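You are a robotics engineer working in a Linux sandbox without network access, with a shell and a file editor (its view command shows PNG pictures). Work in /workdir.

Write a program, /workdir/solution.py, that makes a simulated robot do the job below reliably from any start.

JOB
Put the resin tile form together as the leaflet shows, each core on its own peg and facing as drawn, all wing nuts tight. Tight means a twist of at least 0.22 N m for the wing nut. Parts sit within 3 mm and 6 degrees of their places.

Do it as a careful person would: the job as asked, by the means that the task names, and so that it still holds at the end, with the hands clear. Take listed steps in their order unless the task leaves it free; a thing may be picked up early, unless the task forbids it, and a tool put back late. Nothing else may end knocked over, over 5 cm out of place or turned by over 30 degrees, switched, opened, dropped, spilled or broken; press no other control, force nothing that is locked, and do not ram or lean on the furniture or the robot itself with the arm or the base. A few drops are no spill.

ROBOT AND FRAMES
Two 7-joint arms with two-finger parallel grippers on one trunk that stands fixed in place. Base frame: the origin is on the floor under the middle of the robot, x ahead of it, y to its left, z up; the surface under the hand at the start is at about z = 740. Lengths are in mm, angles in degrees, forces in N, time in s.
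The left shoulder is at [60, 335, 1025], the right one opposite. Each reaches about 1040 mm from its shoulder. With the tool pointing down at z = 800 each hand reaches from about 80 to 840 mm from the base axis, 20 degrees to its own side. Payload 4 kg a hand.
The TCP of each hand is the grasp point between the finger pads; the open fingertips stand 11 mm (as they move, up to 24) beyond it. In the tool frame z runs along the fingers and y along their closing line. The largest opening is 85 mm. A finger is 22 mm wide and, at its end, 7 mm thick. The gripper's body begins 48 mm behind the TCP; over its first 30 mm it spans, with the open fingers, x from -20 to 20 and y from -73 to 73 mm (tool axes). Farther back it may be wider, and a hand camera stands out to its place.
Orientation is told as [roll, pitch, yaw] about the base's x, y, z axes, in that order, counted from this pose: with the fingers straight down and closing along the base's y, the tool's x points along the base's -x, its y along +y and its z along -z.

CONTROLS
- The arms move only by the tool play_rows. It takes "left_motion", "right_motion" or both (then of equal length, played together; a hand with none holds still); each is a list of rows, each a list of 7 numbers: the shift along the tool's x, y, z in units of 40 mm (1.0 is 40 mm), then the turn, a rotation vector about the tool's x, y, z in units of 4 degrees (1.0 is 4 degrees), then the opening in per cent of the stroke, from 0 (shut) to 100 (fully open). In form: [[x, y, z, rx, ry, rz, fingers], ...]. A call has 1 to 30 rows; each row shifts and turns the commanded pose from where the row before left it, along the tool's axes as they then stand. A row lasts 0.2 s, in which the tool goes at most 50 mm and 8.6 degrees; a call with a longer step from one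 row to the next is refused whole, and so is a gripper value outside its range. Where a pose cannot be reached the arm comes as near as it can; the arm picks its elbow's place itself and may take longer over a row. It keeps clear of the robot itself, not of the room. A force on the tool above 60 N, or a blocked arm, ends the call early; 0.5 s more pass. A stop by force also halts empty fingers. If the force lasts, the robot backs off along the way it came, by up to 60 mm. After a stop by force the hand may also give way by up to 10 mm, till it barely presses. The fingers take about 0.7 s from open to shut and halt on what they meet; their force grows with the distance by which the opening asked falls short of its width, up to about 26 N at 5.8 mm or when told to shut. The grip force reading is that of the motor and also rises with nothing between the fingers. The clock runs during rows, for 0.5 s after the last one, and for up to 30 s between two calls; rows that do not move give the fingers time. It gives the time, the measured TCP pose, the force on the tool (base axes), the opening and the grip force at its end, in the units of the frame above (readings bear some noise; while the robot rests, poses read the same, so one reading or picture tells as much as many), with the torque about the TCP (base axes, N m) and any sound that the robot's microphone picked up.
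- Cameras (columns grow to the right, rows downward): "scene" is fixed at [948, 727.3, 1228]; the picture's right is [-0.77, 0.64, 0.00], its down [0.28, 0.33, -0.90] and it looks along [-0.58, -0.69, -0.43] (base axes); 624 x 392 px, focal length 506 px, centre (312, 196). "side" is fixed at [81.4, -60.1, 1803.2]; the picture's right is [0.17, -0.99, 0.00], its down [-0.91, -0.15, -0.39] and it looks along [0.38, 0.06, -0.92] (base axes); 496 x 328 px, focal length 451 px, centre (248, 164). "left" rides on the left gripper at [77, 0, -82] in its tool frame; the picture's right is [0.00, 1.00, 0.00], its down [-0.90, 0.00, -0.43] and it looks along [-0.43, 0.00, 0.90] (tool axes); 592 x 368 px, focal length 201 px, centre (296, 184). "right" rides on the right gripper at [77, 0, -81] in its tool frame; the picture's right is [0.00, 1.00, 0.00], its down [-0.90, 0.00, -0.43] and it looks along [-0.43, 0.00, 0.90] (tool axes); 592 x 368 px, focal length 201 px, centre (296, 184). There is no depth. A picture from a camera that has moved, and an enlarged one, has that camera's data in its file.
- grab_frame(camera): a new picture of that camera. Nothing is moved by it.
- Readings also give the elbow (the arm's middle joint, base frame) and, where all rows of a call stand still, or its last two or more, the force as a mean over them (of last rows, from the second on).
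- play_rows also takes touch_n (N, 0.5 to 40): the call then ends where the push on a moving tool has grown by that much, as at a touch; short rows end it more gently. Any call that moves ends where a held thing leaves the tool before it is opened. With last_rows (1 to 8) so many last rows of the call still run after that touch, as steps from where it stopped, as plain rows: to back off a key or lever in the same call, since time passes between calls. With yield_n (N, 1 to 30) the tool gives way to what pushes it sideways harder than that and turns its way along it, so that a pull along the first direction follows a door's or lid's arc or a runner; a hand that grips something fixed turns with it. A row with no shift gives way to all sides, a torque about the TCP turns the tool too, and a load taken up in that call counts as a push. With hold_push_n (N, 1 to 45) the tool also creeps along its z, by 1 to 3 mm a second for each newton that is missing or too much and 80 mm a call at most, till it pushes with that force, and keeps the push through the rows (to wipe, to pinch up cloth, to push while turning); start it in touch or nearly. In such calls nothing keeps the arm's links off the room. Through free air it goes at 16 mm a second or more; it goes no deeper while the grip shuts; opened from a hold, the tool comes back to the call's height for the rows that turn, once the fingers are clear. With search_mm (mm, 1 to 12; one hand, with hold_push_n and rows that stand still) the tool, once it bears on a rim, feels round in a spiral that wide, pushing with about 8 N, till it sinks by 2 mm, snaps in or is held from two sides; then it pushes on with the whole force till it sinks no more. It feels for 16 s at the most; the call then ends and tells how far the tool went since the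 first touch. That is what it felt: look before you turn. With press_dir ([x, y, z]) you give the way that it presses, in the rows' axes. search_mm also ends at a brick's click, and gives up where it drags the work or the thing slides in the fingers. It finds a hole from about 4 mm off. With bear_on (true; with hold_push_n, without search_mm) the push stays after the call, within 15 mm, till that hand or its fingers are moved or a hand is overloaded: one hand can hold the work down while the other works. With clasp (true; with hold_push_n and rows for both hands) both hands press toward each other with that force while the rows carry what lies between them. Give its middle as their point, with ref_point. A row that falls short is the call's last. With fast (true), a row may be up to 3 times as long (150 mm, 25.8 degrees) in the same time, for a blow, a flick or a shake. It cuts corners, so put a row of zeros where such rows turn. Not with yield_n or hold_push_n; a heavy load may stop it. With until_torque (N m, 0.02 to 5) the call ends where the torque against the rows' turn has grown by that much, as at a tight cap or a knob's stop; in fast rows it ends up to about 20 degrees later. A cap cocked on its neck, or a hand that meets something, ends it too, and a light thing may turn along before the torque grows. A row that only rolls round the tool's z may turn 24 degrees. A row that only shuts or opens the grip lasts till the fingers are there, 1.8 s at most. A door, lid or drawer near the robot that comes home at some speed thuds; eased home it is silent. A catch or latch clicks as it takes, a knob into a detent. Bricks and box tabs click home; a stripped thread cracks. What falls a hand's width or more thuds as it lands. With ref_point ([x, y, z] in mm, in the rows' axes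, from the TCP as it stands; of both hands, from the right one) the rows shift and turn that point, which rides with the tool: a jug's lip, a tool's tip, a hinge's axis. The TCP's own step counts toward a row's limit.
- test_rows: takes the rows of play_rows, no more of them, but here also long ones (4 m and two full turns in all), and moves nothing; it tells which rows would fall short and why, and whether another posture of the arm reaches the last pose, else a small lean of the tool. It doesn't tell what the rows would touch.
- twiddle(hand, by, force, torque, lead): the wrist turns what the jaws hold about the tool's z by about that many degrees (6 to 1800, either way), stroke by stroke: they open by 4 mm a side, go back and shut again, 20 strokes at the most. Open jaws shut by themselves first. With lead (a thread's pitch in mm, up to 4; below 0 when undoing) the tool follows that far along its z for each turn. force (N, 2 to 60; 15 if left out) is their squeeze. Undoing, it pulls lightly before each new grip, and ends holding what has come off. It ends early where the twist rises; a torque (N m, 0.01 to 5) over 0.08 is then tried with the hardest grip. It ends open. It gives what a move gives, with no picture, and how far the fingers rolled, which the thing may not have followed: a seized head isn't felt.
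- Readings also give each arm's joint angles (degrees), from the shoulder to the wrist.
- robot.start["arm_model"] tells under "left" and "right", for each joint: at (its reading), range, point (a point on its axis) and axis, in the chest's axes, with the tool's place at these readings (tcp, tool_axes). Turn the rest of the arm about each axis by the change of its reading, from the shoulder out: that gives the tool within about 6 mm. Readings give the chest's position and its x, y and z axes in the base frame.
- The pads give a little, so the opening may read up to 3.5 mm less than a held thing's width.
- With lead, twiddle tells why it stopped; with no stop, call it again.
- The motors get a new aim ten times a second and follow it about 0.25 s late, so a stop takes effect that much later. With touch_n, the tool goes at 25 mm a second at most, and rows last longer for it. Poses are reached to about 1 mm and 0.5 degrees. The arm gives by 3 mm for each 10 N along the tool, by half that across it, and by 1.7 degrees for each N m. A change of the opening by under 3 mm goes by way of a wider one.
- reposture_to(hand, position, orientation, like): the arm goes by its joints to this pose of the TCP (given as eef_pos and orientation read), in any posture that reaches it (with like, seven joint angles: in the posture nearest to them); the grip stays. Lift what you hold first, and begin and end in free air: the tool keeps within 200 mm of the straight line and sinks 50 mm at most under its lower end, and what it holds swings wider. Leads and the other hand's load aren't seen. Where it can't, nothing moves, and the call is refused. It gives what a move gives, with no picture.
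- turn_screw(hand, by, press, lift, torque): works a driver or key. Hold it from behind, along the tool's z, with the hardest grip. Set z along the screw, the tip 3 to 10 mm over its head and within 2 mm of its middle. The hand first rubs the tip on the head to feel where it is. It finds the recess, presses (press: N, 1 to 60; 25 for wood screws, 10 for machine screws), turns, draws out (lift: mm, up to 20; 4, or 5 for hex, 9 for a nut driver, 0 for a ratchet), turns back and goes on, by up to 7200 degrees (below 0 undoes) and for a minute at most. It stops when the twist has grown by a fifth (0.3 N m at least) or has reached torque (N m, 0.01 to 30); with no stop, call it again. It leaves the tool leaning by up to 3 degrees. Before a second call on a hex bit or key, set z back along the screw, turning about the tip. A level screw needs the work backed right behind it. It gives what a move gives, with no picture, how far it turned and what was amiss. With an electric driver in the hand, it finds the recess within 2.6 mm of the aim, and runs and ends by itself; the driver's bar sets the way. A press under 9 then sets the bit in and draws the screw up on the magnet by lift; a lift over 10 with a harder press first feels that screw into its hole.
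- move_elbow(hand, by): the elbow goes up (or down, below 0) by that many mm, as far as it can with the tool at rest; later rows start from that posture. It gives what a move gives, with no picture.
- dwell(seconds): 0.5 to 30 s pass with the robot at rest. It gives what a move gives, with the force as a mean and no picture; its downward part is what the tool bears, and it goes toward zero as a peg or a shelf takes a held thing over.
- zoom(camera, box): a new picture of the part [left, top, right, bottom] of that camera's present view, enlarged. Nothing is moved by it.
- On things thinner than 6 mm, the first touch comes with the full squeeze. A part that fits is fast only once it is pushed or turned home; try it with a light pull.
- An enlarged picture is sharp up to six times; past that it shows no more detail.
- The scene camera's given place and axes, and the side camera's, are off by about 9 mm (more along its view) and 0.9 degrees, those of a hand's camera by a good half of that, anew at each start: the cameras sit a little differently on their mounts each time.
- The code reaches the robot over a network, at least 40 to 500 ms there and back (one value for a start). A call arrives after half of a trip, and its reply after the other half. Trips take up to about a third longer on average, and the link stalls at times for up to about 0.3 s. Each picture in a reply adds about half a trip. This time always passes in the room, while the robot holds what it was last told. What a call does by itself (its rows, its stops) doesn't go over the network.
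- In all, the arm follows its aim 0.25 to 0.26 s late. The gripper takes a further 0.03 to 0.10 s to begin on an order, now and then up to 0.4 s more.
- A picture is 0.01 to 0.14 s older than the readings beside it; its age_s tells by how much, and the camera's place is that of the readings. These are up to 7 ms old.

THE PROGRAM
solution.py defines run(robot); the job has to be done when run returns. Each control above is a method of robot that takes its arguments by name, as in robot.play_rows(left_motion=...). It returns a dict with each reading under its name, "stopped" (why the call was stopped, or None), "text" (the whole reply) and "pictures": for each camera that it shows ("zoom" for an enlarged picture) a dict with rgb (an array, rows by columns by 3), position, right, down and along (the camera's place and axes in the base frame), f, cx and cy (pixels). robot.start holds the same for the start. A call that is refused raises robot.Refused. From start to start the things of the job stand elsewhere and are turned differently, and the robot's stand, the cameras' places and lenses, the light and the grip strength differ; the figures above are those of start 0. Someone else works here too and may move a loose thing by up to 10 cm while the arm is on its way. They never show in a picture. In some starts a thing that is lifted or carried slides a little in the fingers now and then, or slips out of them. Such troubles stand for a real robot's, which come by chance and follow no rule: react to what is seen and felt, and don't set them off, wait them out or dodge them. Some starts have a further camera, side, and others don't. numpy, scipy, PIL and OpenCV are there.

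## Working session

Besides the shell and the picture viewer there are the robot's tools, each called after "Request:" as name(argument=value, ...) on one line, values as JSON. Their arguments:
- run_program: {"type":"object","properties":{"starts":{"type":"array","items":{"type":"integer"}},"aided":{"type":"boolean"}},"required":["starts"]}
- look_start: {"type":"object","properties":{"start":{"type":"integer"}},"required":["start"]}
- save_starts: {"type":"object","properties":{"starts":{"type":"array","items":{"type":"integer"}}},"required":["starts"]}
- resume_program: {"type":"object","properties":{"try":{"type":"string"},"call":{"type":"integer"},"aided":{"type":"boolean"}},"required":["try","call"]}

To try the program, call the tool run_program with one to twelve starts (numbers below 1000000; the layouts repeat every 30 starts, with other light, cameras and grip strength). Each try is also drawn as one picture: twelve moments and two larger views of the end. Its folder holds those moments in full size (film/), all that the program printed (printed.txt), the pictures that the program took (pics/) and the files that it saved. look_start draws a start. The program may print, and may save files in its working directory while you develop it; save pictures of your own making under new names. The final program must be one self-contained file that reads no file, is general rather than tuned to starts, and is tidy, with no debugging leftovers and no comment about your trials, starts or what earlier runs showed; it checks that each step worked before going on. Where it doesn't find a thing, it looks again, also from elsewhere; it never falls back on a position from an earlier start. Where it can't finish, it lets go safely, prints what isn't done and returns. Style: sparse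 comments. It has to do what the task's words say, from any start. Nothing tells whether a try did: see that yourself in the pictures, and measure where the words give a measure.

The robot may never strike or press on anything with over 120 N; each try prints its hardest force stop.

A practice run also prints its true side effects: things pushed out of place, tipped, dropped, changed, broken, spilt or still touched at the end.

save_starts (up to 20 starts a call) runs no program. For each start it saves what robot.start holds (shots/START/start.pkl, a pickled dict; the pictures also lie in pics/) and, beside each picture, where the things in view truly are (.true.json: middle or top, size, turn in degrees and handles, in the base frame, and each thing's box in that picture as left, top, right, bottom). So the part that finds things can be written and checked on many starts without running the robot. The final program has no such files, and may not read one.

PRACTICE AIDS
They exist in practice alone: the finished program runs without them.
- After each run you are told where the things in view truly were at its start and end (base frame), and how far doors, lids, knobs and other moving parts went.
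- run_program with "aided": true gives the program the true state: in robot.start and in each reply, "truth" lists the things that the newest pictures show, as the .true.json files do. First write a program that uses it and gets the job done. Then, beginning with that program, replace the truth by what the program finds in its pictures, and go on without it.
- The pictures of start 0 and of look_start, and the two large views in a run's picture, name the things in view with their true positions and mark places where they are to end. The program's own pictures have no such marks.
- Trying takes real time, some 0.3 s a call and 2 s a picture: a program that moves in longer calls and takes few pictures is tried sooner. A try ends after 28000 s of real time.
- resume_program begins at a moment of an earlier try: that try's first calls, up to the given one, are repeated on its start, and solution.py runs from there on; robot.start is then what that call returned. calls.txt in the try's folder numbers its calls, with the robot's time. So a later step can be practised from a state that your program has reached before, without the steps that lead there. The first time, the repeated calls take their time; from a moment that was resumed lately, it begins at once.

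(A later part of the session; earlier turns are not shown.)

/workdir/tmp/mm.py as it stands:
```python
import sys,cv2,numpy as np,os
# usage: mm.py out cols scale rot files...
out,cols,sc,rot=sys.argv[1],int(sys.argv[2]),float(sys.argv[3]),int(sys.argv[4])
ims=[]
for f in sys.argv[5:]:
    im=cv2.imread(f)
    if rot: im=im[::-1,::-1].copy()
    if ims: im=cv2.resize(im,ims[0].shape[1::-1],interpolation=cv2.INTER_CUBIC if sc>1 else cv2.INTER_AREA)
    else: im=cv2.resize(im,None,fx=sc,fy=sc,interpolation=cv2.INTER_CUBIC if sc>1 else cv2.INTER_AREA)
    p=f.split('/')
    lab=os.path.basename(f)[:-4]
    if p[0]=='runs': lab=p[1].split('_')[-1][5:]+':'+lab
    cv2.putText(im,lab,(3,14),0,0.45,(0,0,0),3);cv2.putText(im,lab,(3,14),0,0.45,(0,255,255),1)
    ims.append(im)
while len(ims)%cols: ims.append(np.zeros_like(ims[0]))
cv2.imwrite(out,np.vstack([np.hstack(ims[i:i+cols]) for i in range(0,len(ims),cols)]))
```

View /workdir/tmp/a.png

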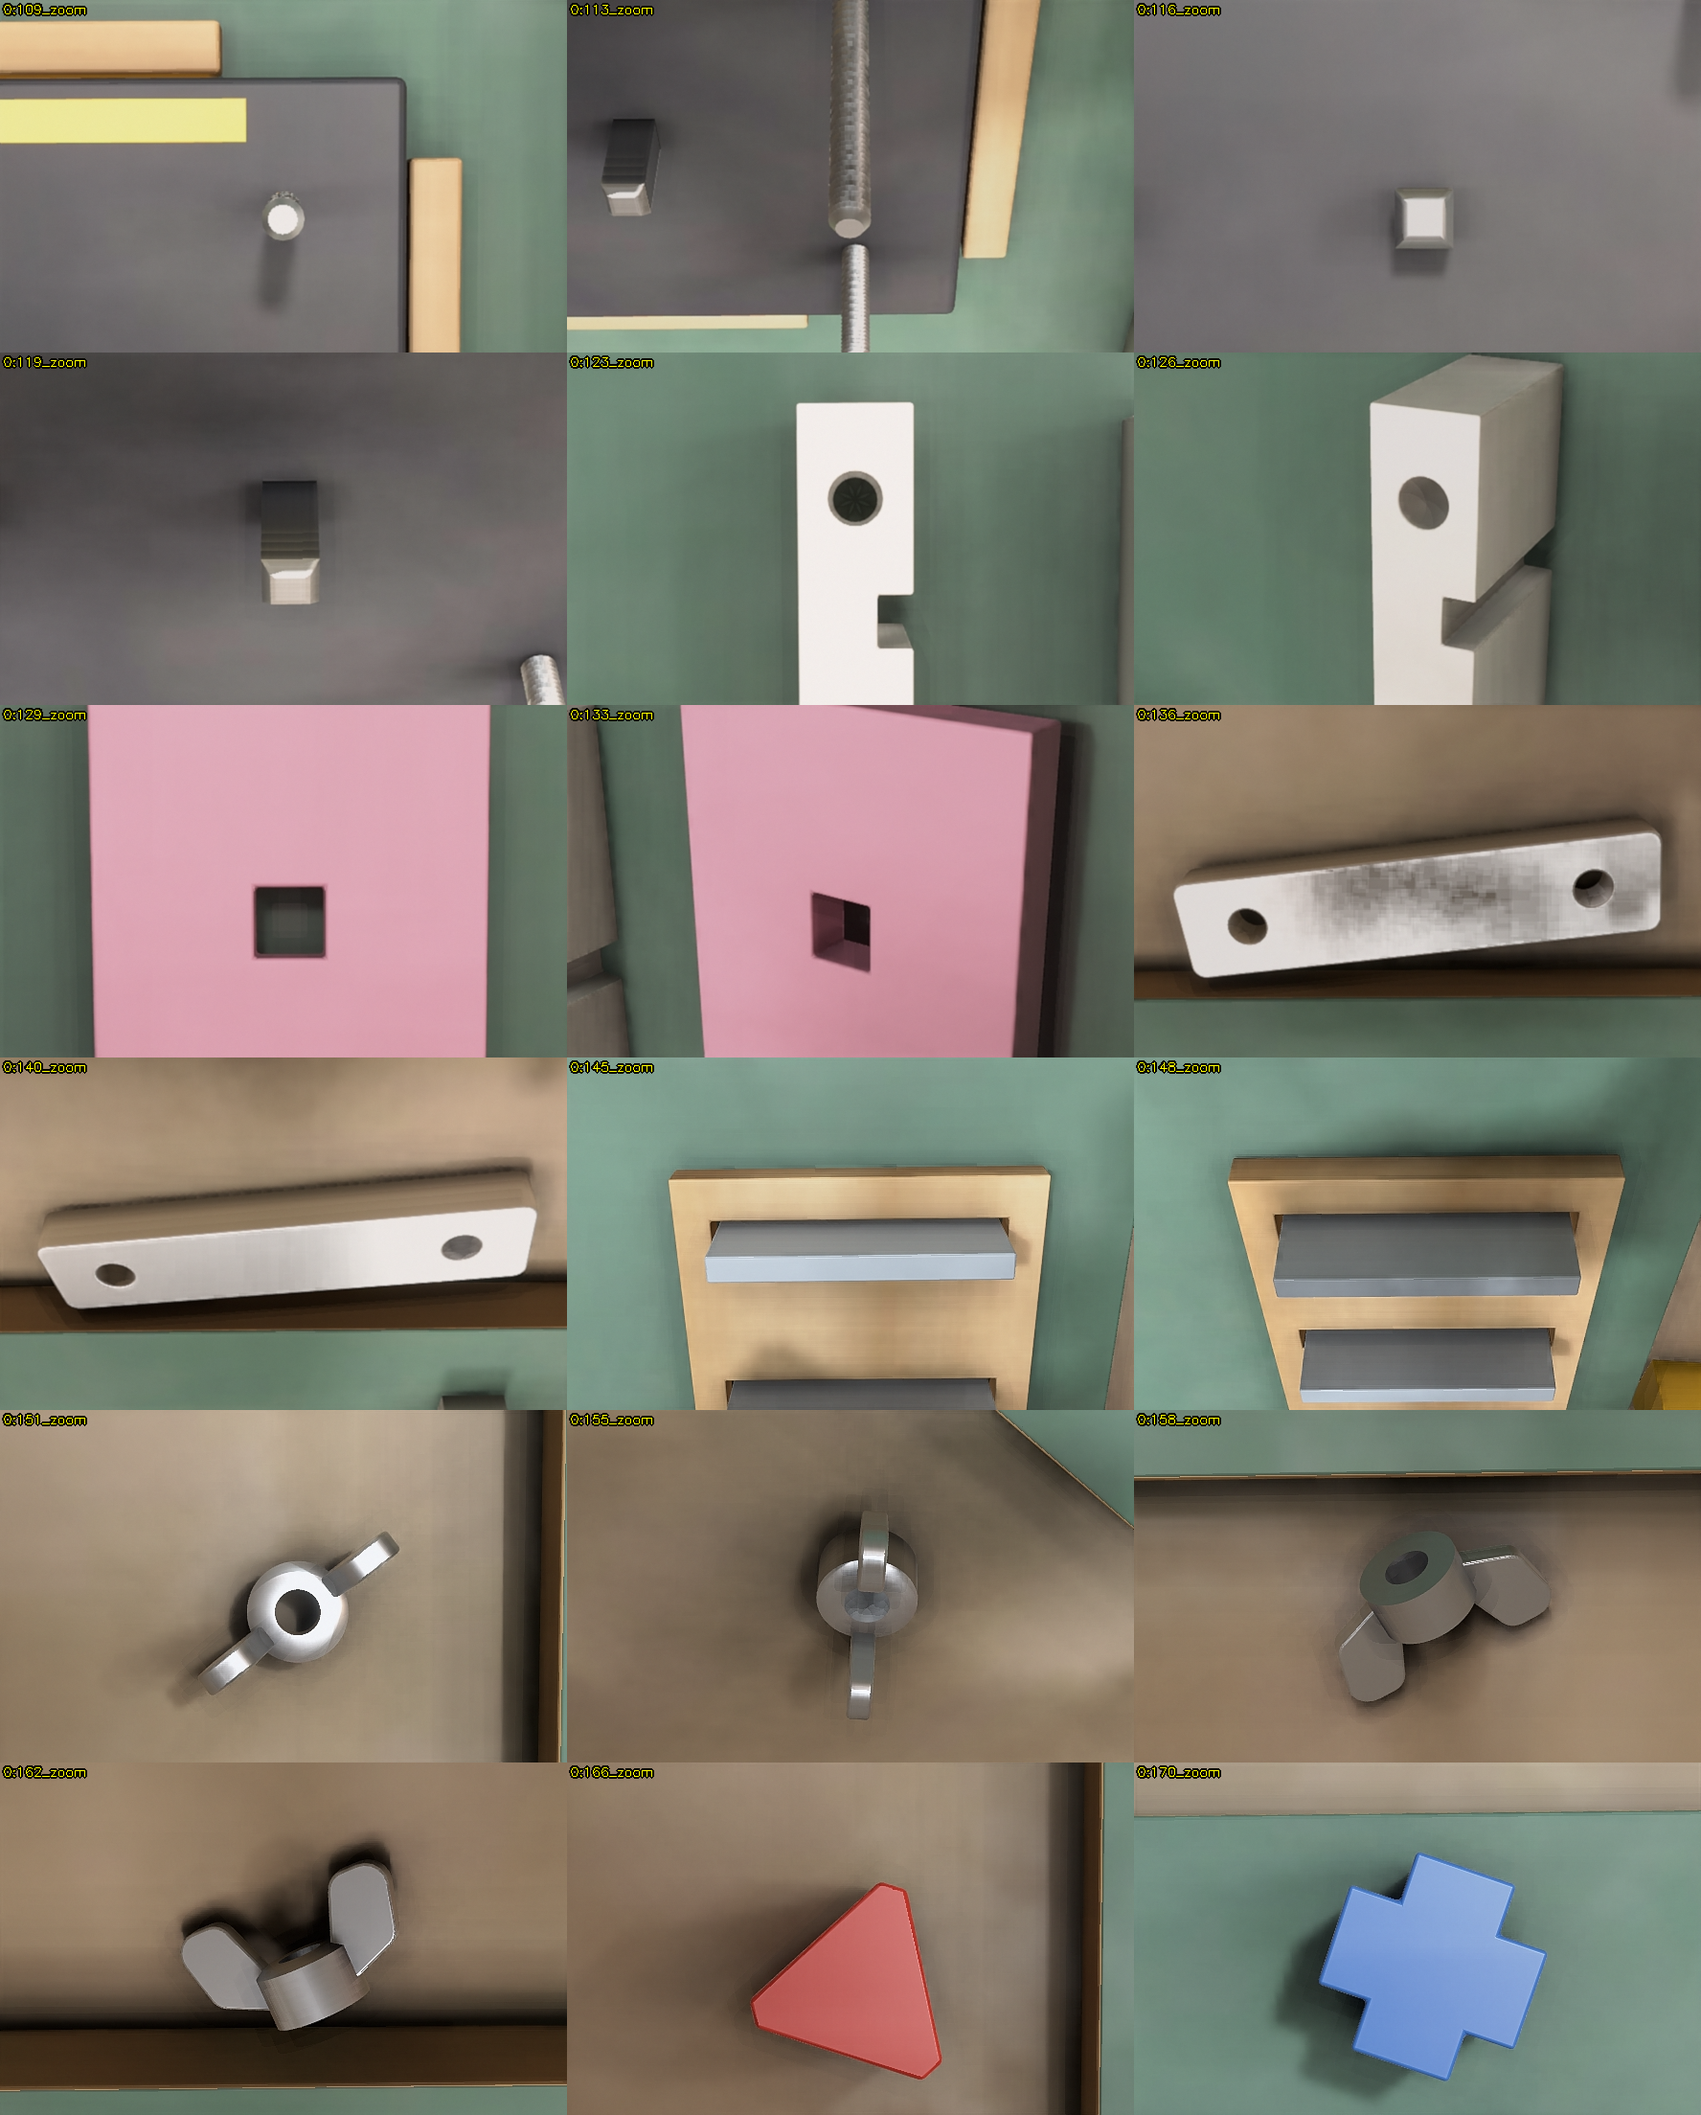

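```bash
cd /workdir; cat > tmp/geo.py <<'E'
import pickle,numpy as np,cv2
from scipy.spatial.transform import Rotation as Rot
np.set_printoptions(precision=2,suppress=True,linewidth=170)
pics=pickle.load(open('runs/006_start0/geo0.pkl','rb'))
cal=np.load('tmp/cal0.npy')[:16].reshape(2,8)
def cam(p):
    c=cal[0 if p['hand']=='left' else 1]
    A=np.array([p['right'],p['down'],p['along']]); U,_,V=np.linalg.svd(A); A=U@V
    return p['position']+c[:3]@A, Rot.from_rotvec(np.radians(c[3:6])).as_matrix()@A
S=1776/1734
def ray(i,u,v):
    p=pics[i]; o,A=cam(p); u=u*S-592*(i%3); v=v*S-368*(i//3)
    d=np.array([(u-p['cx'])/p['f'],(v-p['cy'])/p['f'],1])@A; return o,d/np.linalg.norm(d)
def onz(i,u,v,z):
    o,d=ray(i,u,v); return o+d*(z-o[2])/d[2]
def tri(*obs):
    A=0;b=0
    for i,u,v in obs:
        o,d=ray(i,u,v); M=np.eye(3)-np.outer(d,d); A=A+M; b=b+M@o
    return np.linalg.solve(A,b)
if __name__=='__main__':
  st=tri((0,288,223),(1,866,232)); print('stud',st, 'dia',np.linalg.norm(onz(0,267,223,st[2]-1)-onz(0,310,223,st[2]-1)),np.linalg.norm(onz(0,273,223,st[2])-onz(0,303,223,st[2])))
  pg=tri((2,1452,222),(3,297,598)); print('peg',pg,onz(2,1480,253,pg[2]-1.5)-onz(2,1423,192,pg[2]-1.5),onz(2,1472,241,pg[2])-onz(2,1433,202,pg[2]))
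  print('plate corner',onz(0,414,78,770.3),'stripe',onz(0,251,100,770.3),onz(0,251,145,770.3),'batten',onz(0,226,21,765),onz(0,470,161,765),onz(0,418,161,765))
  print('wall hole',tri((4,872,508),(5,1451,512)),[onz(4,*q,789) for q in [(812,410),(932,410),(844,508),(900,508),(895,606),(931,660)]])
  print('liner',tri((6,259,903),(7,827,909)),[onz(6,*q,770) for q in [(259,903),(333,977),(93,940),(497,940)]])
  a,b=tri((8,1271,944),(9,117,1299)),tri((8,1624,906),(9,470,1272)); print('bar',a,b,np.linalg.norm(a-b),np.linalg.norm(onz(8,1251,944,750)-onz(8,1292,944,750)))
  print('divider',tri((10,720,1306),(11,1301,1322)),tri((10,1035,1303),(11,1609,1318)),'rack',tri((10,682,1203),(11,1252,1205)),tri((10,1071,1198),(11,1656,1201)))
  P=np.array([onz(16,*q,780) for q in [(897,1919),(923,1926),(960,2100),(941,2120),(772,2066),(765,2041)]])[:,:2]; print('tri',P.mean(0),np.linalg.norm(P-P.mean(0),axis=1),np.linalg.norm(P-np.roll(P,-1,0),axis=1))
  P=np.array([onz(17,*q,795) for q in [(1446,1888),(1544,1921),(1527,1973),(1577,1990),(1543,2088),(1493,2071),(1476,2121),(1379,2087),(1395,2038),(1345,2021),(1378,1922),(1429,1939)]])[:,:2]; print('cross',P.mean(0),np.linalg.norm(P-np.roll(P,-1,0),axis=1))
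  h=tri((12,303,1643),(13,884,1634)); print('nut',h,np.linalg.norm(onz(12,280,1643,h[2])-onz(12,327,1643,h[2])),np.linalg.norm(onz(12,252,1643,h[2])-onz(12,355,1643,h[2])),np.linalg.norm(onz(12,394,1561,755)-onz(12,407,1580,755)))
  t1,t2=tri((14,1393,1731),(15,385,1900)),tri((14,1568,1650),(15,195,1970)); print(t1,t2, 'base',tri((14,1435,1597),(15,333,2045)))
  # wing outline in the nut's plane
  yaw=np.radians(-152); 
  for tl in (121,-121):
    R=Rot.from_euler('xz',[tl,-152],degrees=True).as_matrix(); print(tl,R[:,2])
  R=Rot.from_euler('xz',[121,-152],degrees=True).as_matrix()
  for R in (R,Rot.from_euler('xz',[-121,-152],degrees=True).as_matrix()):
   out=[]
   for q in [(362,2013),(402,1970),(401,1940),(396,1912),(380,1899),(350,1905),(336,1925),(339,1980),(272,2050),(228,2046),(200,2015),(186,1990),(195,1970),(220,1963),(240,1972),(262,2020),(290,2069),(377,2025)]:
    o,d=ray(15,*q); c=np.array([525,-439,746.]); n=R[:,1]*np.sign(R[2,1]); X=o+d*((c+n*1.5-o)@n)/(d@n); out.append((R.T@(X-c))[[0,2]])
   print(np.array(out).T)
E
python3 tmp/geo.py
```

```text
stud [426.77 116.03 826.64] dia 5.858447721545826 4.061781417606972
peg [462.38  74.08 788.79] [8.15 7.73 0.  ] [5.16 5.24 0.  ]
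plate corner [402.67 138.61 770.3 ] stripe [406.7  109.08 770.3 ] [414.82 109.09 770.3 ] batten [391.9  104.27 765.  ] [417.52 149.82 765.  ] [417.55 140.12 765.  ]
wall hole [325.59 193.95 789.08] [array([312.53, 185.85, 789.  ]), array([312.5 , 201.91, 789.  ]), array([325.57, 190.14, 789.  ]), array([325.55, 197.7 , 789.  ]), array([338.82, 197.08, 789.  ]), array([346.21, 202.04, 789.  ])]
liner [362.84 309.2  770.12] [array([362.77, 309.15, 770.  ]), array([372.62, 319.08, 770.  ]), array([367.78, 286.96, 770.  ]), array([367.58, 340.98, 770.  ])]
bar [616.68 330.26 750.28] [625.04 258.67 750.18] 72.08411160202468 8.422923204722371
divider [ 505.27 -208.14  781.49] [ 569.36 -208.24  780.42] rack [ 495.38 -192.05  763.42] [ 578.73 -191.48  763.1 ]
tri [ 427.44 -457.79] [14.58 14.73 14.46 14.74 14.56 14.7 ] [ 3.5  23.31  3.64 23.39  3.42 23.49]
cross [ 306.14 -271.83] [13.45  7.08  6.92 13.63  6.99  7.02 13.61  6.84  6.94 13.65  7.    6.95]
nut [ 325.26 -457.9   748.62] 6.785539458163046 14.870437782060579 3.176892184112279
[ 514.35 -454.17  742.7 ] [ 540.98 -441.95  743.09] base [ 521.19 -433.38  750.1 ]
121 [-0.4   0.76 -0.52]
-121 [ 0.4  -0.76 -0.52]
[[  4.3   15.03  18.76  21.44  21.36  18.1   14.6    7.44 -11.91 -15.03 -10.97  -7.5   -3.44  -0.35  -0.11  -6.58 -14.66   3.7 ]
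 [ 11.34   0.06 -10.83 -20.27 -25.86 -27.69 -23.79  -5.63  12.27   2.9  -13.24 -23.22 -27.95 -26.93 -21.81  -2.17  25.12  19.61]]
[[  7.38  15.23  16.78  17.67  16.32  12.06   9.06   6.22  -7.52 -13.64 -15.63 -15.98 -13.32  -9.27  -7.02  -7.    -6.18   8.71]
 [ -4.88  -1.23   2.74   6.61   9.13   9.99   8.17   0.78  -5.16  -2.19   3.69   7.92  10.11   9.63   7.29  -0.46  -8.79  -7.29]]
```

```bash
cd /workdir; cat > lib1.py <<'E'
import numpy as np, cv2, time, pickle
from scipy.spatial.transform import Rotation as Rot
np.set_printoptions(precision=2,suppress=True,linewidth=170)
R0 = np.diag([-1., 1., -1.])
def rpy(r=0,p=0,y=0): return Rot.from_euler('xyz',[r,p,y],degrees=True).as_matrix()@R0
CAMP=np.array([76.5,0,-82]); 
CAMR=np.array([[0,1,0],[-.9026,0,-.4305],[-.4305,0,.9026]])
def tip(w): return 11+np.sqrt(57.15**2-(w/2-5.2)**2)-43.3
class H:
    def __init__(s,robot,h):
        s.r=robot; s.h=h; s.last=robot.start; s.g=100 if s.last[h+'_grip_width']>80 else 0
    def get(s,k): return np.array(s.last[s.h+'_'+k],float)
    @property
    def p(s): return s.get('eef_pos')
    @property
    def R(s): return rpy(*s.get('orientation'))
    def play(s,rows,**kw):
        rows=[[float(v) for v in r] for r in rows]
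        for i in range(0,len(rows),30):
            s.last=s.r.play_rows(**{s.h+'_motion':rows[i:i+30]},**kw)
            if s.last['stopped']: break
    def go(s,p,R=None,w=None,step=40,still=0,**kw):
        p=np.array(p,float); p0,Ra=s.p,s.R
        if R is None: R=Ra
        if w is not None: s.g=min(100,w/.85)
        rv=Rot.from_matrix(Ra.T@R).as_rotvec()
        n=max(1,int(np.ceil(max(np.linalg.norm(p-p0)/step,np.degrees(np.linalg.norm(rv))/8))))
        s.play([[*((Ra@Rot.from_rotvec(rv*i/n).as_matrix()).T@(p-p0)/n/40),*(np.degrees(rv)/n/4),s.g] for i in range(n)]+[[0]*6+[s.g]]*still,**kw)
    def by(s,d,n=1,still=0,**kw):
        s.play([[*(s.R.T@np.array(d)/n/40),0,0,0,s.g]]*n+[[0]*6+[s.g]]*still,**kw)
    def grip(s,w):
        s.g=min(100,w/.85); s.play([[0]*6+[s.g]])
    def say(s,m=''):
        print(m,'t',s.last['t'],s.p,s.get('orientation'),'F',s.get('ft_force'),'T',s.get('wrist_torque'),'w',s.get('grip_width'),s.get('gripper_force'),s.last['stopped'] or '',{k:v for k,v in s.last.items() if not k.startswith(('left','right','chest')) and k not in('t','text','pictures','stopped','truth')} or '')
    def zoom(s,target,half):
        c=s.p+s.R@CAMP; q=CAMR@s.R.T@(np.array(target,float)-c)
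        u,v=296+200.7*q[0]/q[2],184+200.7*q[1]/q[2]; w=min(296,max(49.4,200.7*half/q[2])); hh=w*368/592
        u=np.clip(u,w,592-w); v=np.clip(v,hh,368-hh)
        r=s.r.zoom(camera=s.h,box=[float(u-w),float(v-hh),float(u+w),float(v+hh)])
        pic=r['pictures']['zoom']; pic['hand']=s.h; pic['w']=s.get('grip_width'); pic['truth']=r.get('truth')
        return pic
def plate(u,v,z): # u along x, v along y
    a=np.radians(.26); return np.array([461.9+u*np.cos(a)-v*np.sin(a),-.9+u*np.sin(a)+v*np.cos(a),770.3+z])
E
cat lib1.py > solution.py; cat >> solution.py <<'E'
def run(robot):
    L=H(robot,'left'); Rh=H(robot,'right'); Rh.go([400,-450,1000])
    L.go([340,60,800],rpy())
    for w in (85,54,30,10):
        L.go([340,60,790],rpy(),w=w,still=3); L.by([0,0,-30],6,touch_n=3); L.say('tip %d %.1f'%(w,tip(w)))
    L.go([340,60,850],rpy(),w=70,still=2)
    out=[]; p0=L.p
    for d in [.1]*6+[-.1]*6+[1]*3+[-1]*3+[10,-10]*2:
        L.by([d,0,0]); p0=p0+[d,0,0]; out.append(L.p-p0)
    print(np.array(out).T)
    # liner
    L.go([442,314,850],rpy(),w=68); z=763+tip(54)
    L.go([442,314,z+10],rpy()); L.go([442,314,z],rpy(),touch_n=5); L.say('at liner'); L.grip(0); L.say('shut')
    off=L.p-[442,314,766]; yaw0=L.get('orientation')[2]
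    L.by([0,0,90],3,still=3); L.say('lifted'); L.zoom(L.p+[-30,0,-15],100)
    R=rpy(0,0,90.26); o=rpy(0,0,90)@R0@off
    L.go(plate(0,0,90)+o,R); L.go(plate(0,0,26)+o,R);  L.go(plate(0,0,26)+o,R); L.say('hover'); print(plate(0,0,26)+o); L.zoom(plate(0,-50,20),70)
    L.by([0,0,-26],8,touch_n=10); L.say('liner in'); L.grip(66); L.by([0,0,70],2); L.zoom(plate(0,0,0),170)
    for y,side in ((194,1),(246,-1)):
        L.go([442,y,900],rpy(),w=36); z=789-20+tip(16)
        L.go([442,y,z+25],rpy()); L.go([442,y,z],rpy(),touch_n=5); L.say('at wall'); L.grip(0); L.say('shut')
        off=L.p-[442,y,772]; off[1]=0
        L.by([0,0,110],3,still=3); L.say('lifted'); L.zoom(L.p+[-40,0,0],80)
        yaw=90 if side==1 else 270
        o=rpy(0,0,yaw)@R0@off; R=rpy(0,0,yaw+.26)
        if side<0: L.go(plate(0,100,110)+o,rpy(0,0,135))
        L.go(plate(36*side,0,110)+o,R); L.go(plate(36*side,0,77)+o,R); L.go(plate(36*side,0,77)+o,R); L.say('hover'); print(plate(36*side,0,77)+o)
        L.by([0,0,-64],10,touch_n=10); L.say('wall in'); L.grip(30); L.by([0,0,70],2); L.zoom(plate(0,0,0),170)
        if side<0: L.go(plate(0,100,150),rpy(0,0,135))
    L.go([400,400,1000],rpy(0,0,45))
E
```

```text
(no output)
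```

Request:
run_program(starts=[0])

```text
start 0: the program ran to its end; ended at 107 s after 76 calls; force stops 0; side effects: none; picture: runs/007_start0/film.png
truly, at the start (base frame, mm): floor liner middle [442.0, 315.0, 766.0], turned 0.0 degrees; grooved wall middle [442.0, 195.0, 772.0], turned 0.0 degrees; clamp bar middle [354.0, 425.0, 758.0], turned 61.0 degrees; grooved wall middle [442.0, 247.0, 772.0], turned 0.0 degrees; clamp bar middle [620.0, 294.0, 745.0], turned 6.0 degrees; divider middle [537.0, -205.0, 768.0], turned -90.0 degrees; divider middle [537.0, -247.0, 768.0], turned -90.0 degrees; divider middle [537.0, -289.0, 768.0], turned -90.0 degrees; divider middle [537.0, -331.0, 768.0], turned -90.0 degrees; divider middle [537.0, -373.0, 768.0], turned -90.0 degrees; red triangle core middle [424.0, -456.0, 760.0], turned 162.0 degrees; green round core middle [590.0, 37.0, 775.0], turned -147.0 degrees; yellow diamond core middle [620.0, -302.0, 760.0], turned 128.0 degrees; blue cross core middle [306.0, -271.0, 775.0], turned -19.0 degrees; wing nut middle [325.0, -457.0, 749.0], turned -52.0 degrees; wing nut middle [525.0, -439.0, 746.0], turned -152.0 degrees
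truly, at the end (base frame, mm): floor liner middle [426.0, -6.0, 797.0], turned -90.0 degrees; grooved wall middle [498.0, -1.0, 787.0], turned 90.0 degrees; clamp bar middle [354.0, 425.0, 758.0], turned 61.0 degrees; grooved wall middle [442.0, 226.0, 772.0], turned -1.0 degrees; clamp bar middle [620.0, 294.0, 745.0], turned 6.0 degrees; divider middle [537.0, -205.0, 768.0], turned -90.0 degrees; divider middle [537.0, -247.0, 768.0], turned -90.0 degrees; divider middle [537.0, -289.0, 768.0], turned -90.0 degrees; divider middle [537.0, -331.0, 768.0], turned -90.0 degrees; divider middle [537.0, -373.0, 768.0], turned -90.0 degrees; red triangle core middle [424.0, -456.0, 760.0], turned 162.0 degrees; green round core middle [590.0, 37.0, 775.0], turned -147.0 degrees; yellow diamond core middle [620.0, -302.0, 760.0], turned 128.0 degrees; blue cross core middle [306.0, -271.0, 775.0], turned -19.0 degrees; wing nut middle [325.0, -457.0, 749.0], turned -52.0 degrees; wing nut middle [525.0, -439.0, 746.0], turned -152.0 degrees
2.8 [442.2 314.5 784.3] [ 0.3 -0.1 -0.1] F [-1.   0.7  0.1] T [-0.01 -0.04 -0.02] w 54.1 25.6  
lifted t 44.7 [441.8 315.2 873.2] [ 0.3 -0.1  0. ] F [-0.2 -0.1 -0.6] T [ 0.02  0.02 -0.01] w 54.1 25.8  
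hover t 49.9 [461.6   0.1 815.2] [ 0.1 -0.1 90.4] F [-0.2 -0.2  0.2] T [0.   0.06 0.04] w 0.0 20.5  
[461.4  -0.7 814.6]
liner in t 52.8 [461.4   0.2 793.6] [ 0.1 -0.1 90.4] F [-0.7  0.   0.8] T [-0.02  0.   -0.05] w 0.0 20.5 stopped in row 8 (left hand): the force on the tool changed by as much as was asked; the commanded pose now lies on the row's line, as far along as the tool got {'stopped in row 8 (left hand)': "the force on the tool changed by as much as was asked; the commanded pose now lies on the row's line, as far along as the tool got"}
at wall t 61.5 [441.8 193.8 792.3] [-0.2 -0.2  0.4] F [-0.7 -0.1  0.3] T [0.01 0.05 0.02] w 36.5 0.1  
shut t 62.5 [441.7 193.7 792.7] [-0.1 -0.2  0.4] F [-1.1 -0.1  0. ] T [ 0.01 -0.08  0.02] w 16.1 25.7  
lifted t 64.4 [441.5 193.6 903.4] [-0.2 -0.2  0.4] F [ 0.3 -1.  -2. ] T [ 0.    0.01 -0.01] w 16.1 25.9  
hover t 69.5 [498.2  -0.5 868.9] [-0.2  0.1 90.6] F [ 1.1  0.1 -2.4] T [-0.01 -0.02  0.03] w 16.1 25.6  
[497.9   -1.04 868.  ]
wall in t 72.7 [498.   -0.7 807.7] [-0.1 -0.2 90.5] F [-0.7  1.2  5.7] T [ 0.06  0.06 -0.08] w 16.1 25.4  
at wall t 81.0 [442.1 246.6 813.8] [0.2 0.2 0.2] F [-0.2 -0.9  1. ] T [ 0.02  0.01 -0.02] w 36.5 0.3 stopped in row 1 (left hand): the force on the tool changed by as much as was asked; the commanded pose now lies on the row's line, as far along as the tool got {'stopped in row 1 (left hand)': "the force on the tool changed by as much as was asked; the commanded pose now lies on the row's line, as far along as the tool got"}
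shut t 82.0 [441.2 248.4 817. ] [1.1 0.2 0.7] F [-2.2  3.4  7.1] T [ 0.45 -0.01  0.21] w 27.6 25.8  
lifted t 83.9 [441.8 247.9 924.6] [0.1 0.2 0.2] F [ 0.8  1.1 -2.1] T [-0.01  0.    0.03] w 8.0 25.7  
hover t 93.9 [426.   -0.6 892.7] [  0.1   0.3 -89.9] F [-0.6  0.9 -1.1] T [-0.01  0.01  0.02] w 8.0 25.7  
[425.9   -0.26 892.3 ]
wall in t 97.2 [425.8   1.7 840.3] [  0.1  -0.3 -89.9] F [-1.3  0.5  1.8] T [0.21 0.   0.09] w 8.0 25.7 stopped in row 10 (left hand): the force on the tool changed by as much as was asked; the commanded pose now lies on the row's line, as far along as the tool got {'stopped in row 10 (left hand)': "the force on the tool changed by as much as was asked; the commanded pose now lies on the row's line, as far along as the tool got"}
```

```bash
cd /workdir; P=runs/007_start0/pics; python3 tmp/mm.py tmp/a.png 3 .8 0 $(ls $P/*zoom.png); head -8 runs/007_start0/printed.txt; tail -1 runs/007_start0/calls.txt
```

```text
tip 85 11.0 t 7.9 [338.9  60.  766. ] [0.  0.  0.1] F [0.2 1.1 0.5] T [ 0.02 -0.02 -0.02] w 85.3 0.0 stopped in row 6 (left hand): the force on the tool changed by as much as was asked; the commanded pose now lies on the row's line, as far along as the tool got {'stopped in row 6 (left hand)': "the force on the tool changed by as much as was asked; the commanded pose now lies on the row's line, as far along as the tool got"}
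tip 54 20.5 t 10.9 [340.1  59.9 775. ] [0.  0.1 0. ] F [-0.9  0.6  1.4] T [-0.03  0.    0.02] w 54.5 0.0 stopped in row 5 (left hand): the force on the tool changed by as much as was asked; the commanded pose now lies on the row's line, as far along as the tool got {'stopped in row 5 (left hand)': "the force on the tool changed by as much as was asked; the commanded pose now lies on the row's line, as far along as the tool got"}
tip 30 24.0 t 13.9 [340.6  60.  778.6] [0.  0.1 0. ] F [-0.8  0.7  0.8] T [ 0.    0.   -0.01] w 30.2 0.1 stopped in row 4 (left hand): the force on the tool changed by as much as was asked; the commanded pose now lies on the row's line, as far along as the tool got {'stopped in row 4 (left hand)': "the force on the tool changed by as much as was asked; the commanded pose now lies on the row's line, as far along as the tool got"}
tip 10 24.8 t 16.8 [339.6  60.  779.3] [0.  0.1 0. ] F [-1.3 -0.2  1.3] T [ 0.02 -0.03 -0.03] w 9.3 0.1 stopped in row 4 (left hand): the force on the tool changed by as much as was asked; the commanded pose now lies on the row's line, as far along as the tool got {'stopped in row 4 (left hand)': "the force on the tool changed by as much as was asked; the commanded pose now lies on the row's line, as far along as the tool got"}
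[[ 0.3  0.2  0.1 -0.  -0.1 -0.2 -0.1 -0.   0.1  0.2  0.3 -0.2 -0.4 -0.2 -0.3  0.7  0.3  0.5 -0.4 -1.  -0.3 -0.3]
 [-0.6 -0.7 -0.7 -0.7 -0.7 -0.7 -0.7 -0.7 -0.7 -0.7 -0.7 -1.6 -1.  -0.7 -1.5 -1.5 -1.5 -1.  -0.8 -1.3 -0.9 -1. ]
 [ 0.  -0.1  0.  -0.1 -0.1 -0.1 -0.1 -0.1 -0.1 -0.1 -0.1  0.2  0.  -0.1  0.1  0.1 -0.1  0.1  0.2  0.1  0.1  0.4]]
at liner t 41.2 [442.4 314.7 784.4] [ 0.1 -0.2 -0.2] F [0.2 0.3 1.1] T [-0.04  0.03 -0.01] w 67.9 0.1  
76 106.9 s play_rows
```

View /workdir/tmp/a.png

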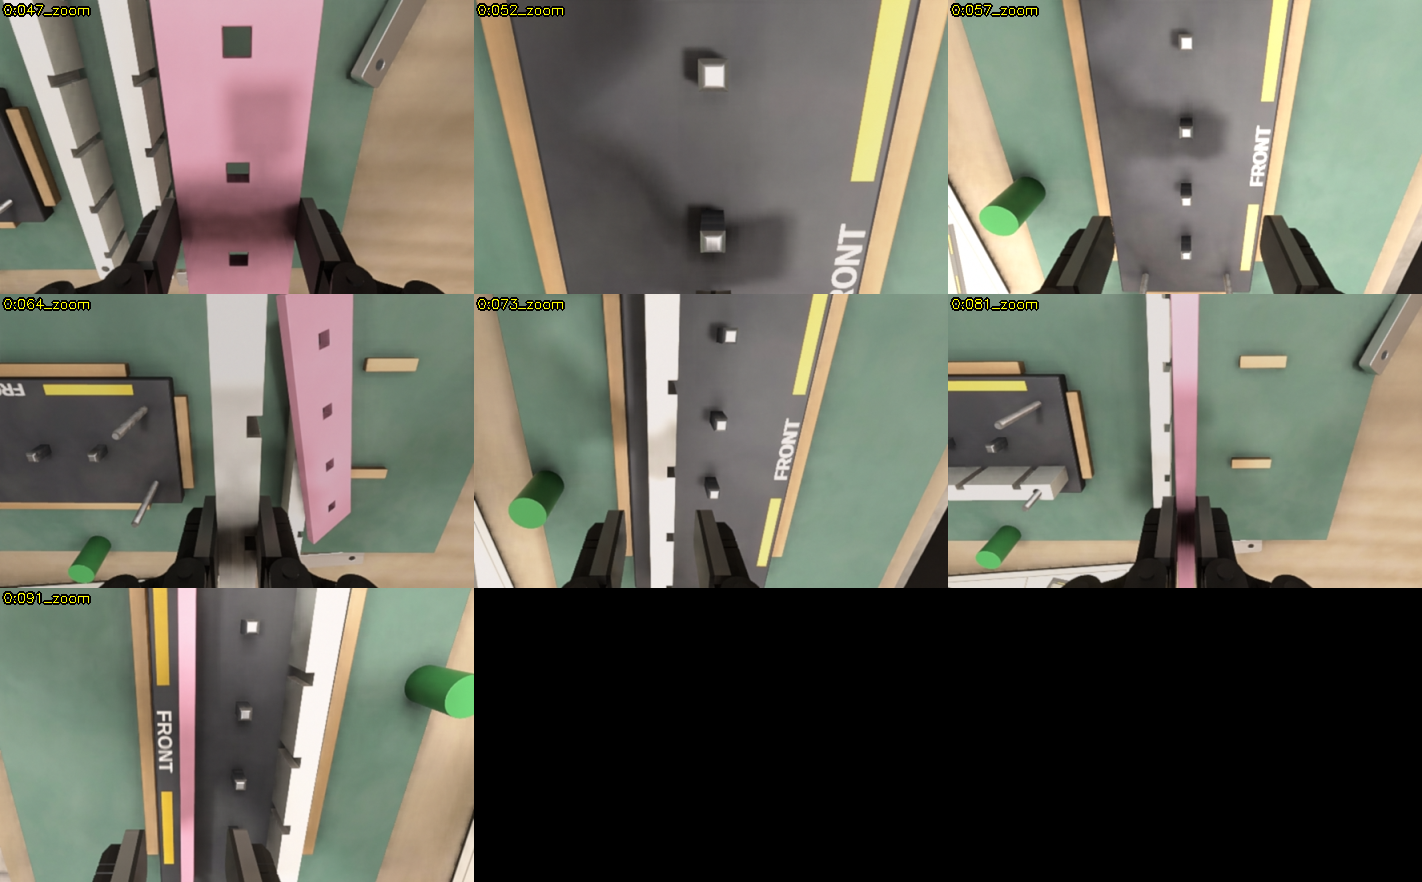

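```bash
cd /workdir; python3 - <<'E'
s=open('lib1.py').read()
s=s.replace("            if s.last['stopped']: break","            if s.last['stopped']:\n                if 'as much as was asked' not in s.last['stopped']: print('STOP',s.last['stopped'],s.p)\n                break")
s=s.replace("s.last['stopped'] or '',{k:v for k,v in s.last.items() if not k.startswith(('left','right','chest'))","(s.last['stopped'] or '')[:17],{k:v for k,v in s.last.items() if not k.startswith(('left','right','chest','stopped'))")
open('lib1.py','w').write(s)
E
cat lib1.py > solution.py; cat >> solution.py <<'E'
def run(robot):
    L=H(robot,'left'); Rh=H(robot,'right'); Rh.go([400,-450,1000])
    L.go([442,314,850],rpy(),w=68); z=760+tip(54)
    L.go([442,314,z+10],rpy()); L.go([442,314,z],rpy(),touch_n=5); L.say('at liner'); L.grip(0); L.say('shut')
    off=L.p-[442,314,766]
    L.by([0,0,90],4,still=3); L.say('lifted')
    R=rpy(0,0,90.26); o=rpy(0,0,90)@R0@off
    L.go(plate(0,0,90)+o,R,step=20); L.go(plate(0,0,26)+o,R,step=20);  L.go(plate(0,0,26)+o,R); L.say('hover'); print(plate(0,0,26)+o); L.zoom(plate(0,-50,20),70)
    L.by([0,0,-26],8,touch_n=10); L.say('liner in'); L.grip(66); L.by([0,0,70],2); L.zoom(plate(0,0,0),170)
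    for y,side in ((194,1),(246,-1)):
        L.go([442,y,900],rpy(),w=36); z=789-20+tip(16)
        L.go([442,y,z+25],rpy()); L.go([442,y,z],rpy(),touch_n=5); L.grip(0); L.say('shut')
        off=L.p-[442,y,772]; off[1]=0
        L.by([0,0,110],4,still=3)
        yaw=90 if side==1 else 270
        o=rpy(0,0,yaw)@R0@off; R=rpy(0,0,yaw+.26)
        if side<0: L.go(plate(0,100,110)+o,rpy(0,0,135))
        L.go(plate(36*side,0,110)+o,R); L.go(plate(36*side,0,77)+o,R); L.go(plate(36*side,0,77)+o,R); L.say('hover'); print(plate(36*side,0,77)+o)
        L.by([0,0,-64],10,touch_n=10); L.say('wall in'); L.grip(30); L.by([0,0,70],2); L.zoom(plate(0,0,0),170)
        if side<0: L.go(plate(0,100,150),rpy(0,0,135))
    L.go([400,400,1000],rpy(0,0,45))
    L=Rh
    for i in range(5):
        c=np.array([537.3,-205.3-42*i,768]); z=781-12+tip(6)
        L.go([*c[:2],850],rpy(),w=22); L.go([*c[:2],z+16],rpy()); L.go([*c[:2],z],rpy(),touch_n=5); L.grip(0); L.say('shut')
        off=L.p-c; off[1]=0
        L.by([0,0,80],3); R=rpy(0,0,.26); v=100-50*i
        L.go(plate(0,v,85)+off,R); L.go(plate(0,v,51)+off,R); L.go(plate(0,v,51)+off,R); print(L.p-plate(0,v,51)-off)
        if i==0: L.zoom(plate(0,v,36),55)
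        L.by([0,0,-33],8,touch_n=5); L.say('div'); print(L.p-plate(0,v,21)-off)
        if (L.p-plate(0,v,21)-off)[2]>5:
            L.play([[0]*7]*3,hold_push_n=8,search_mm=3); L.say('search'); print(L.p-plate(0,v,21)-off)
        L.grip(18); L.by([0,0,60],2)
    L.zoom(plate(0,0,0),170)
E
```

```text
(no output)
```

Request:
run_program(starts=[0])

```text
start 0: the program ran to its end; ended at 164 s after 100 calls; force stops 0; side effects: none; picture: runs/008_start0/film.png
truly, at the start (base frame, mm): floor liner middle [442.0, 315.0, 766.0], turned 0.0 degrees; grooved wall middle [442.0, 195.0, 772.0], turned 0.0 degrees; clamp bar middle [354.0, 425.0, 758.0], turned 61.0 degrees; grooved wall middle [442.0, 247.0, 772.0], turned 0.0 degrees; clamp bar middle [620.0, 294.0, 745.0], turned 6.0 degrees; divider middle [537.0, -205.0, 768.0], turned -90.0 degrees; divider middle [537.0, -247.0, 768.0], turned -90.0 degrees; divider middle [537.0, -289.0, 768.0], turned -90.0 degrees; divider middle [537.0, -331.0, 768.0], turned -90.0 degrees; divider middle [537.0, -373.0, 768.0], turned -90.0 degrees; red triangle core middle [424.0, -456.0, 760.0], turned 162.0 degrees; green round core middle [590.0, 37.0, 775.0], turned -147.0 degrees; yellow diamond core middle [620.0, -302.0, 760.0], turned 128.0 degrees; blue cross core middle [306.0, -271.0, 775.0], turned -19.0 degrees; wing nut middle [325.0, -457.0, 749.0], turned -52.0 degrees; wing nut middle [525.0, -439.0, 746.0], turned -152.0 degrees
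truly, at the end (base frame, mm): floor liner middle [461.0, 0.0, 774.0], turned 90.0 degrees; grooved wall middle [499.0, 0.0, 787.0], turned 90.0 degrees; clamp bar middle [354.0, 425.0, 758.0], turned 61.0 degrees; grooved wall middle [425.0, -1.0, 787.0], turned -90.0 degrees; clamp bar middle [620.0, 294.0, 745.0], turned 6.0 degrees; divider middle [462.0, 100.0, 791.0], turned -90.0 degrees; divider middle [462.0, 50.0, 791.0], turned -89.0 degrees; divider middle [463.0, -1.0, 791.0], turned -90.0 degrees; divider middle [462.0, -51.0, 791.0], turned -89.0 degrees; divider middle [515.0, -295.0, 776.0], turned -92.0 degrees; red triangle core middle [424.0, -456.0, 760.0], turned 162.0 degrees; green round core middle [590.0, 37.0, 775.0], turned -147.0 degrees; yellow diamond core middle [620.0, -302.0, 760.0], turned 128.0 degrees; blue cross core middle [306.0, -271.0, 775.0], turned -19.0 degrees; wing nut middle [325.0, -457.0, 749.0], turned -52.0 degrees; wing nut middle [525.0, -439.0, 746.0], turned -152.0 degrees
hut t 47.9 [441.7 246.2 794. ] [-0.1  0.  -0.2] F [-1.2  0.4  2.7] T [ 0.04  0.23 -0.04] w 16.0 26.2  
hover t 59.7 [425.9  -0.6 868.6] [ -0.2  -0.2 -89.8] F [-0.8 -0.3 -0.9] T [ 0.   -0.01  0.  ] w 16.0 25.6  
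[425.9   -0.76 869.3 ]
wall in t 63.3 [425.4  -0.5 808.7] [ -0.2  -0.2 -89.8] F [ 0.7  0.4 -0.1] T [-0.07  0.    0.  ] w 16.0 25.7 stopped in row 10 
shut t 80.0 [ 537.3 -205.1  793.4] [-0.3 -0.2  0. ] F [-0.1  0.3 -0.8] T [-0.01 -0.03  0.  ] w 6.1 24.8  
[0.45 0.7  0.4 ]
div t 88.3 [460.7 100.  841.1] [-0.1  0.1 -0.1] F [-0.4  0.9 -0.3] T [-0.02  0.01 -0.02] w 6.1 24.9 stopped in row 4  
[-0.75  0.9  24.4 ]
STOP stopped in row 3 (right hand): it sank and bears again, or is held from two sides; the commanded pose is now the measured one [461.9 100.6 816.4]
search t 91.8 [461.9 100.6 816.4] [-0.1 -0.3 -0.1] F [-0.4  1.   0.8] T [ 0.   -0.04  0.03] w 6.1 25.0 stopped in row 3  {'the right tool went since the first touch': [0.4, 0.4, -24.5]}
[ 0.45  1.5  -0.3 ]
shut t 100.1 [ 537.3 -247.7  794. ] [-0.1  0.1  0. ] F [ 0.4 -0.4  0.4] T [-0.04 -0.02 -0.02] w 6.0 24.8  
[ 0.13 -0.1  -0.3 ]
div t 108.5 [461.7  49.6 816.7] [-0.1  0.1  0.4] F [ 0.3  0.6 -0.7] T [-0.03 -0.01  0.01] w 6.0 24.7 stopped in row 8  
[ 0.03  0.5  -0.6 ]
shut t 117.2 [ 537.4 -288.8  794.8] [0.2 0.  0.1] F [-0.7 -0.4 -0.2] T [0.   0.01 0.  ] w 5.9 24.7  
[ 1.5 -0.6  0.4]
div t 123.9 [463.7  -2.7 843.8] [0.2 0.2 0. ] F [ 0.1  0.3 -0.1] T [ 0.    0.   -0.01] w 5.9 24.9 stopped in row 3  
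[ 1.7 -1.8 25.7]
STOP stopped in row 3 (right hand): it sank and bears again, or is held from two sides; the commanded pose is now the measured one [464.1  -0.6 817.8]
search t 130.1 [464.1  -0.6 817.8] [-0.1  0.7  0. ] F [-0.9  1.4  0.4] T [ 0.01 -0.03  0.  ] w 5.9 24.4 stopped in row 3  {'the right tool went since the first touch': [0.3, 1.7, -25.9]}
[ 2.1  0.3 -0.3]
shut t 138.0 [ 537.8 -331.   793.4] [-0.2 -0.1  0.1] F [-0.2 -0.3  0.5] T [-0.01  0.03 -0.02] w 6.0 24.7  
[ 0.77  0.1  -0.1 ]
div t 145.7 [462.9 -50.8 816.7] [-0.2  0.1  0.5] F [-0.7 -0.3 -0.1] T [ 0.03 -0.03  0.  ] w 6.0 24.7 stopped in row 8  
[0.27 0.1  0.  ]
shut t 153.8 [ 537.2 -373.5  794.4] [0.1 0.3 0.1] F [-0.1 -0.2 -0.3] T [-0.01 -0.01 -0.02] w 6.1 24.6  
STOP stopped in row 8 (right hand): the held thing left the tool; the commanded pose is now the measured one [ 476.5 -146.1  879.6]
[ 0.15 -0.4   0.6 ]
div t 161.5 [ 462.1 -101.5  815.6] [-0.2  0.2  0.3] F [ 0.7  0.6 -0.3] T [-0.01  0.05  0.02] w 0.0 21.0  
[-0.15 -0.6  -2.1 ]
```

```bash
cd /workdir; P=runs/008_start0/pics; python3 tmp/mm.py tmp/a.png 3 .8 0 $(ls $P/*zoom.png); head -12 runs/008_start0/printed.txt; tail -1 runs/008_start0/calls.txt
```

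```text
at liner t 5.8 [441.7 314.1 781.6] [0.  0.1 0. ] F [-0.5  0.5 -0.6] T [0.03 0.04 0.  ] w 68.5 0.1  
shut t 7.4 [441.7 314.4 782.1] [0.1 0.  0. ] F [-0.4 -0.1 -0.3] T [-0.01 -0.03 -0.02] w 54.1 25.2  
lifted t 9.5 [442.3 313.5 871.9] [0. 0. 0.] F [ 0.5 -0.1 -1. ] T [-0.03  0.03 -0.04] w 54.1 25.8  
hover t 15.6 [461.5   0.6 813.1] [ 0.1 -0.1 90.3] F [ 0.1 -0.4 -1.6] T [-0.02 -0.01  0.03] w 54.1 25.1  
[461.5  -1.2 812.4]
liner in t 18.1 [461.5  -0.6 790.2] [ 0.   0.  90.2] F [-0.3  0.7  3.7] T [-0.02 -0.03 -0.02] w 54.1 25.6  
shut t 28.0 [441.5 194.1 794.6] [ 0.1 -0.2  0.1] F [0.6 0.9 0.6] T [ 0.01 -0.03  0.  ] w 15.9 26.6  
hover t 34.8 [497.4  -1.3 868.5] [ 0.   0.  90.4] F [ 0.   0.4 -2.2] T [-0.01  0.    0.03] w 15.9 26.2  
[497.9   -1.24 869.9 ]
wall in t 38.4 [497.1  -1.4 809.5] [-0.1  0.1 90.1] F [1.1 1.  0.3] T [-0.02 -0.06 -0.02] w 15.9 25.8 stopped in row 10 
shut t 47.9 [441.7 246.2 794. ] [-0.1  0.  -0.2] F [-1.2  0.4  2.7] T [ 0.04  0.23 -0.04] w 16.0 26.2  
hover t 59.7 [425.9  -0.6 868.6] [ -0.2  -0.2 -89.8] F [-0.8 -0.3 -0.9] T [ 0.   -0.01  0.  ] w 16.0 25.6  
100 163.9 s zoom
```

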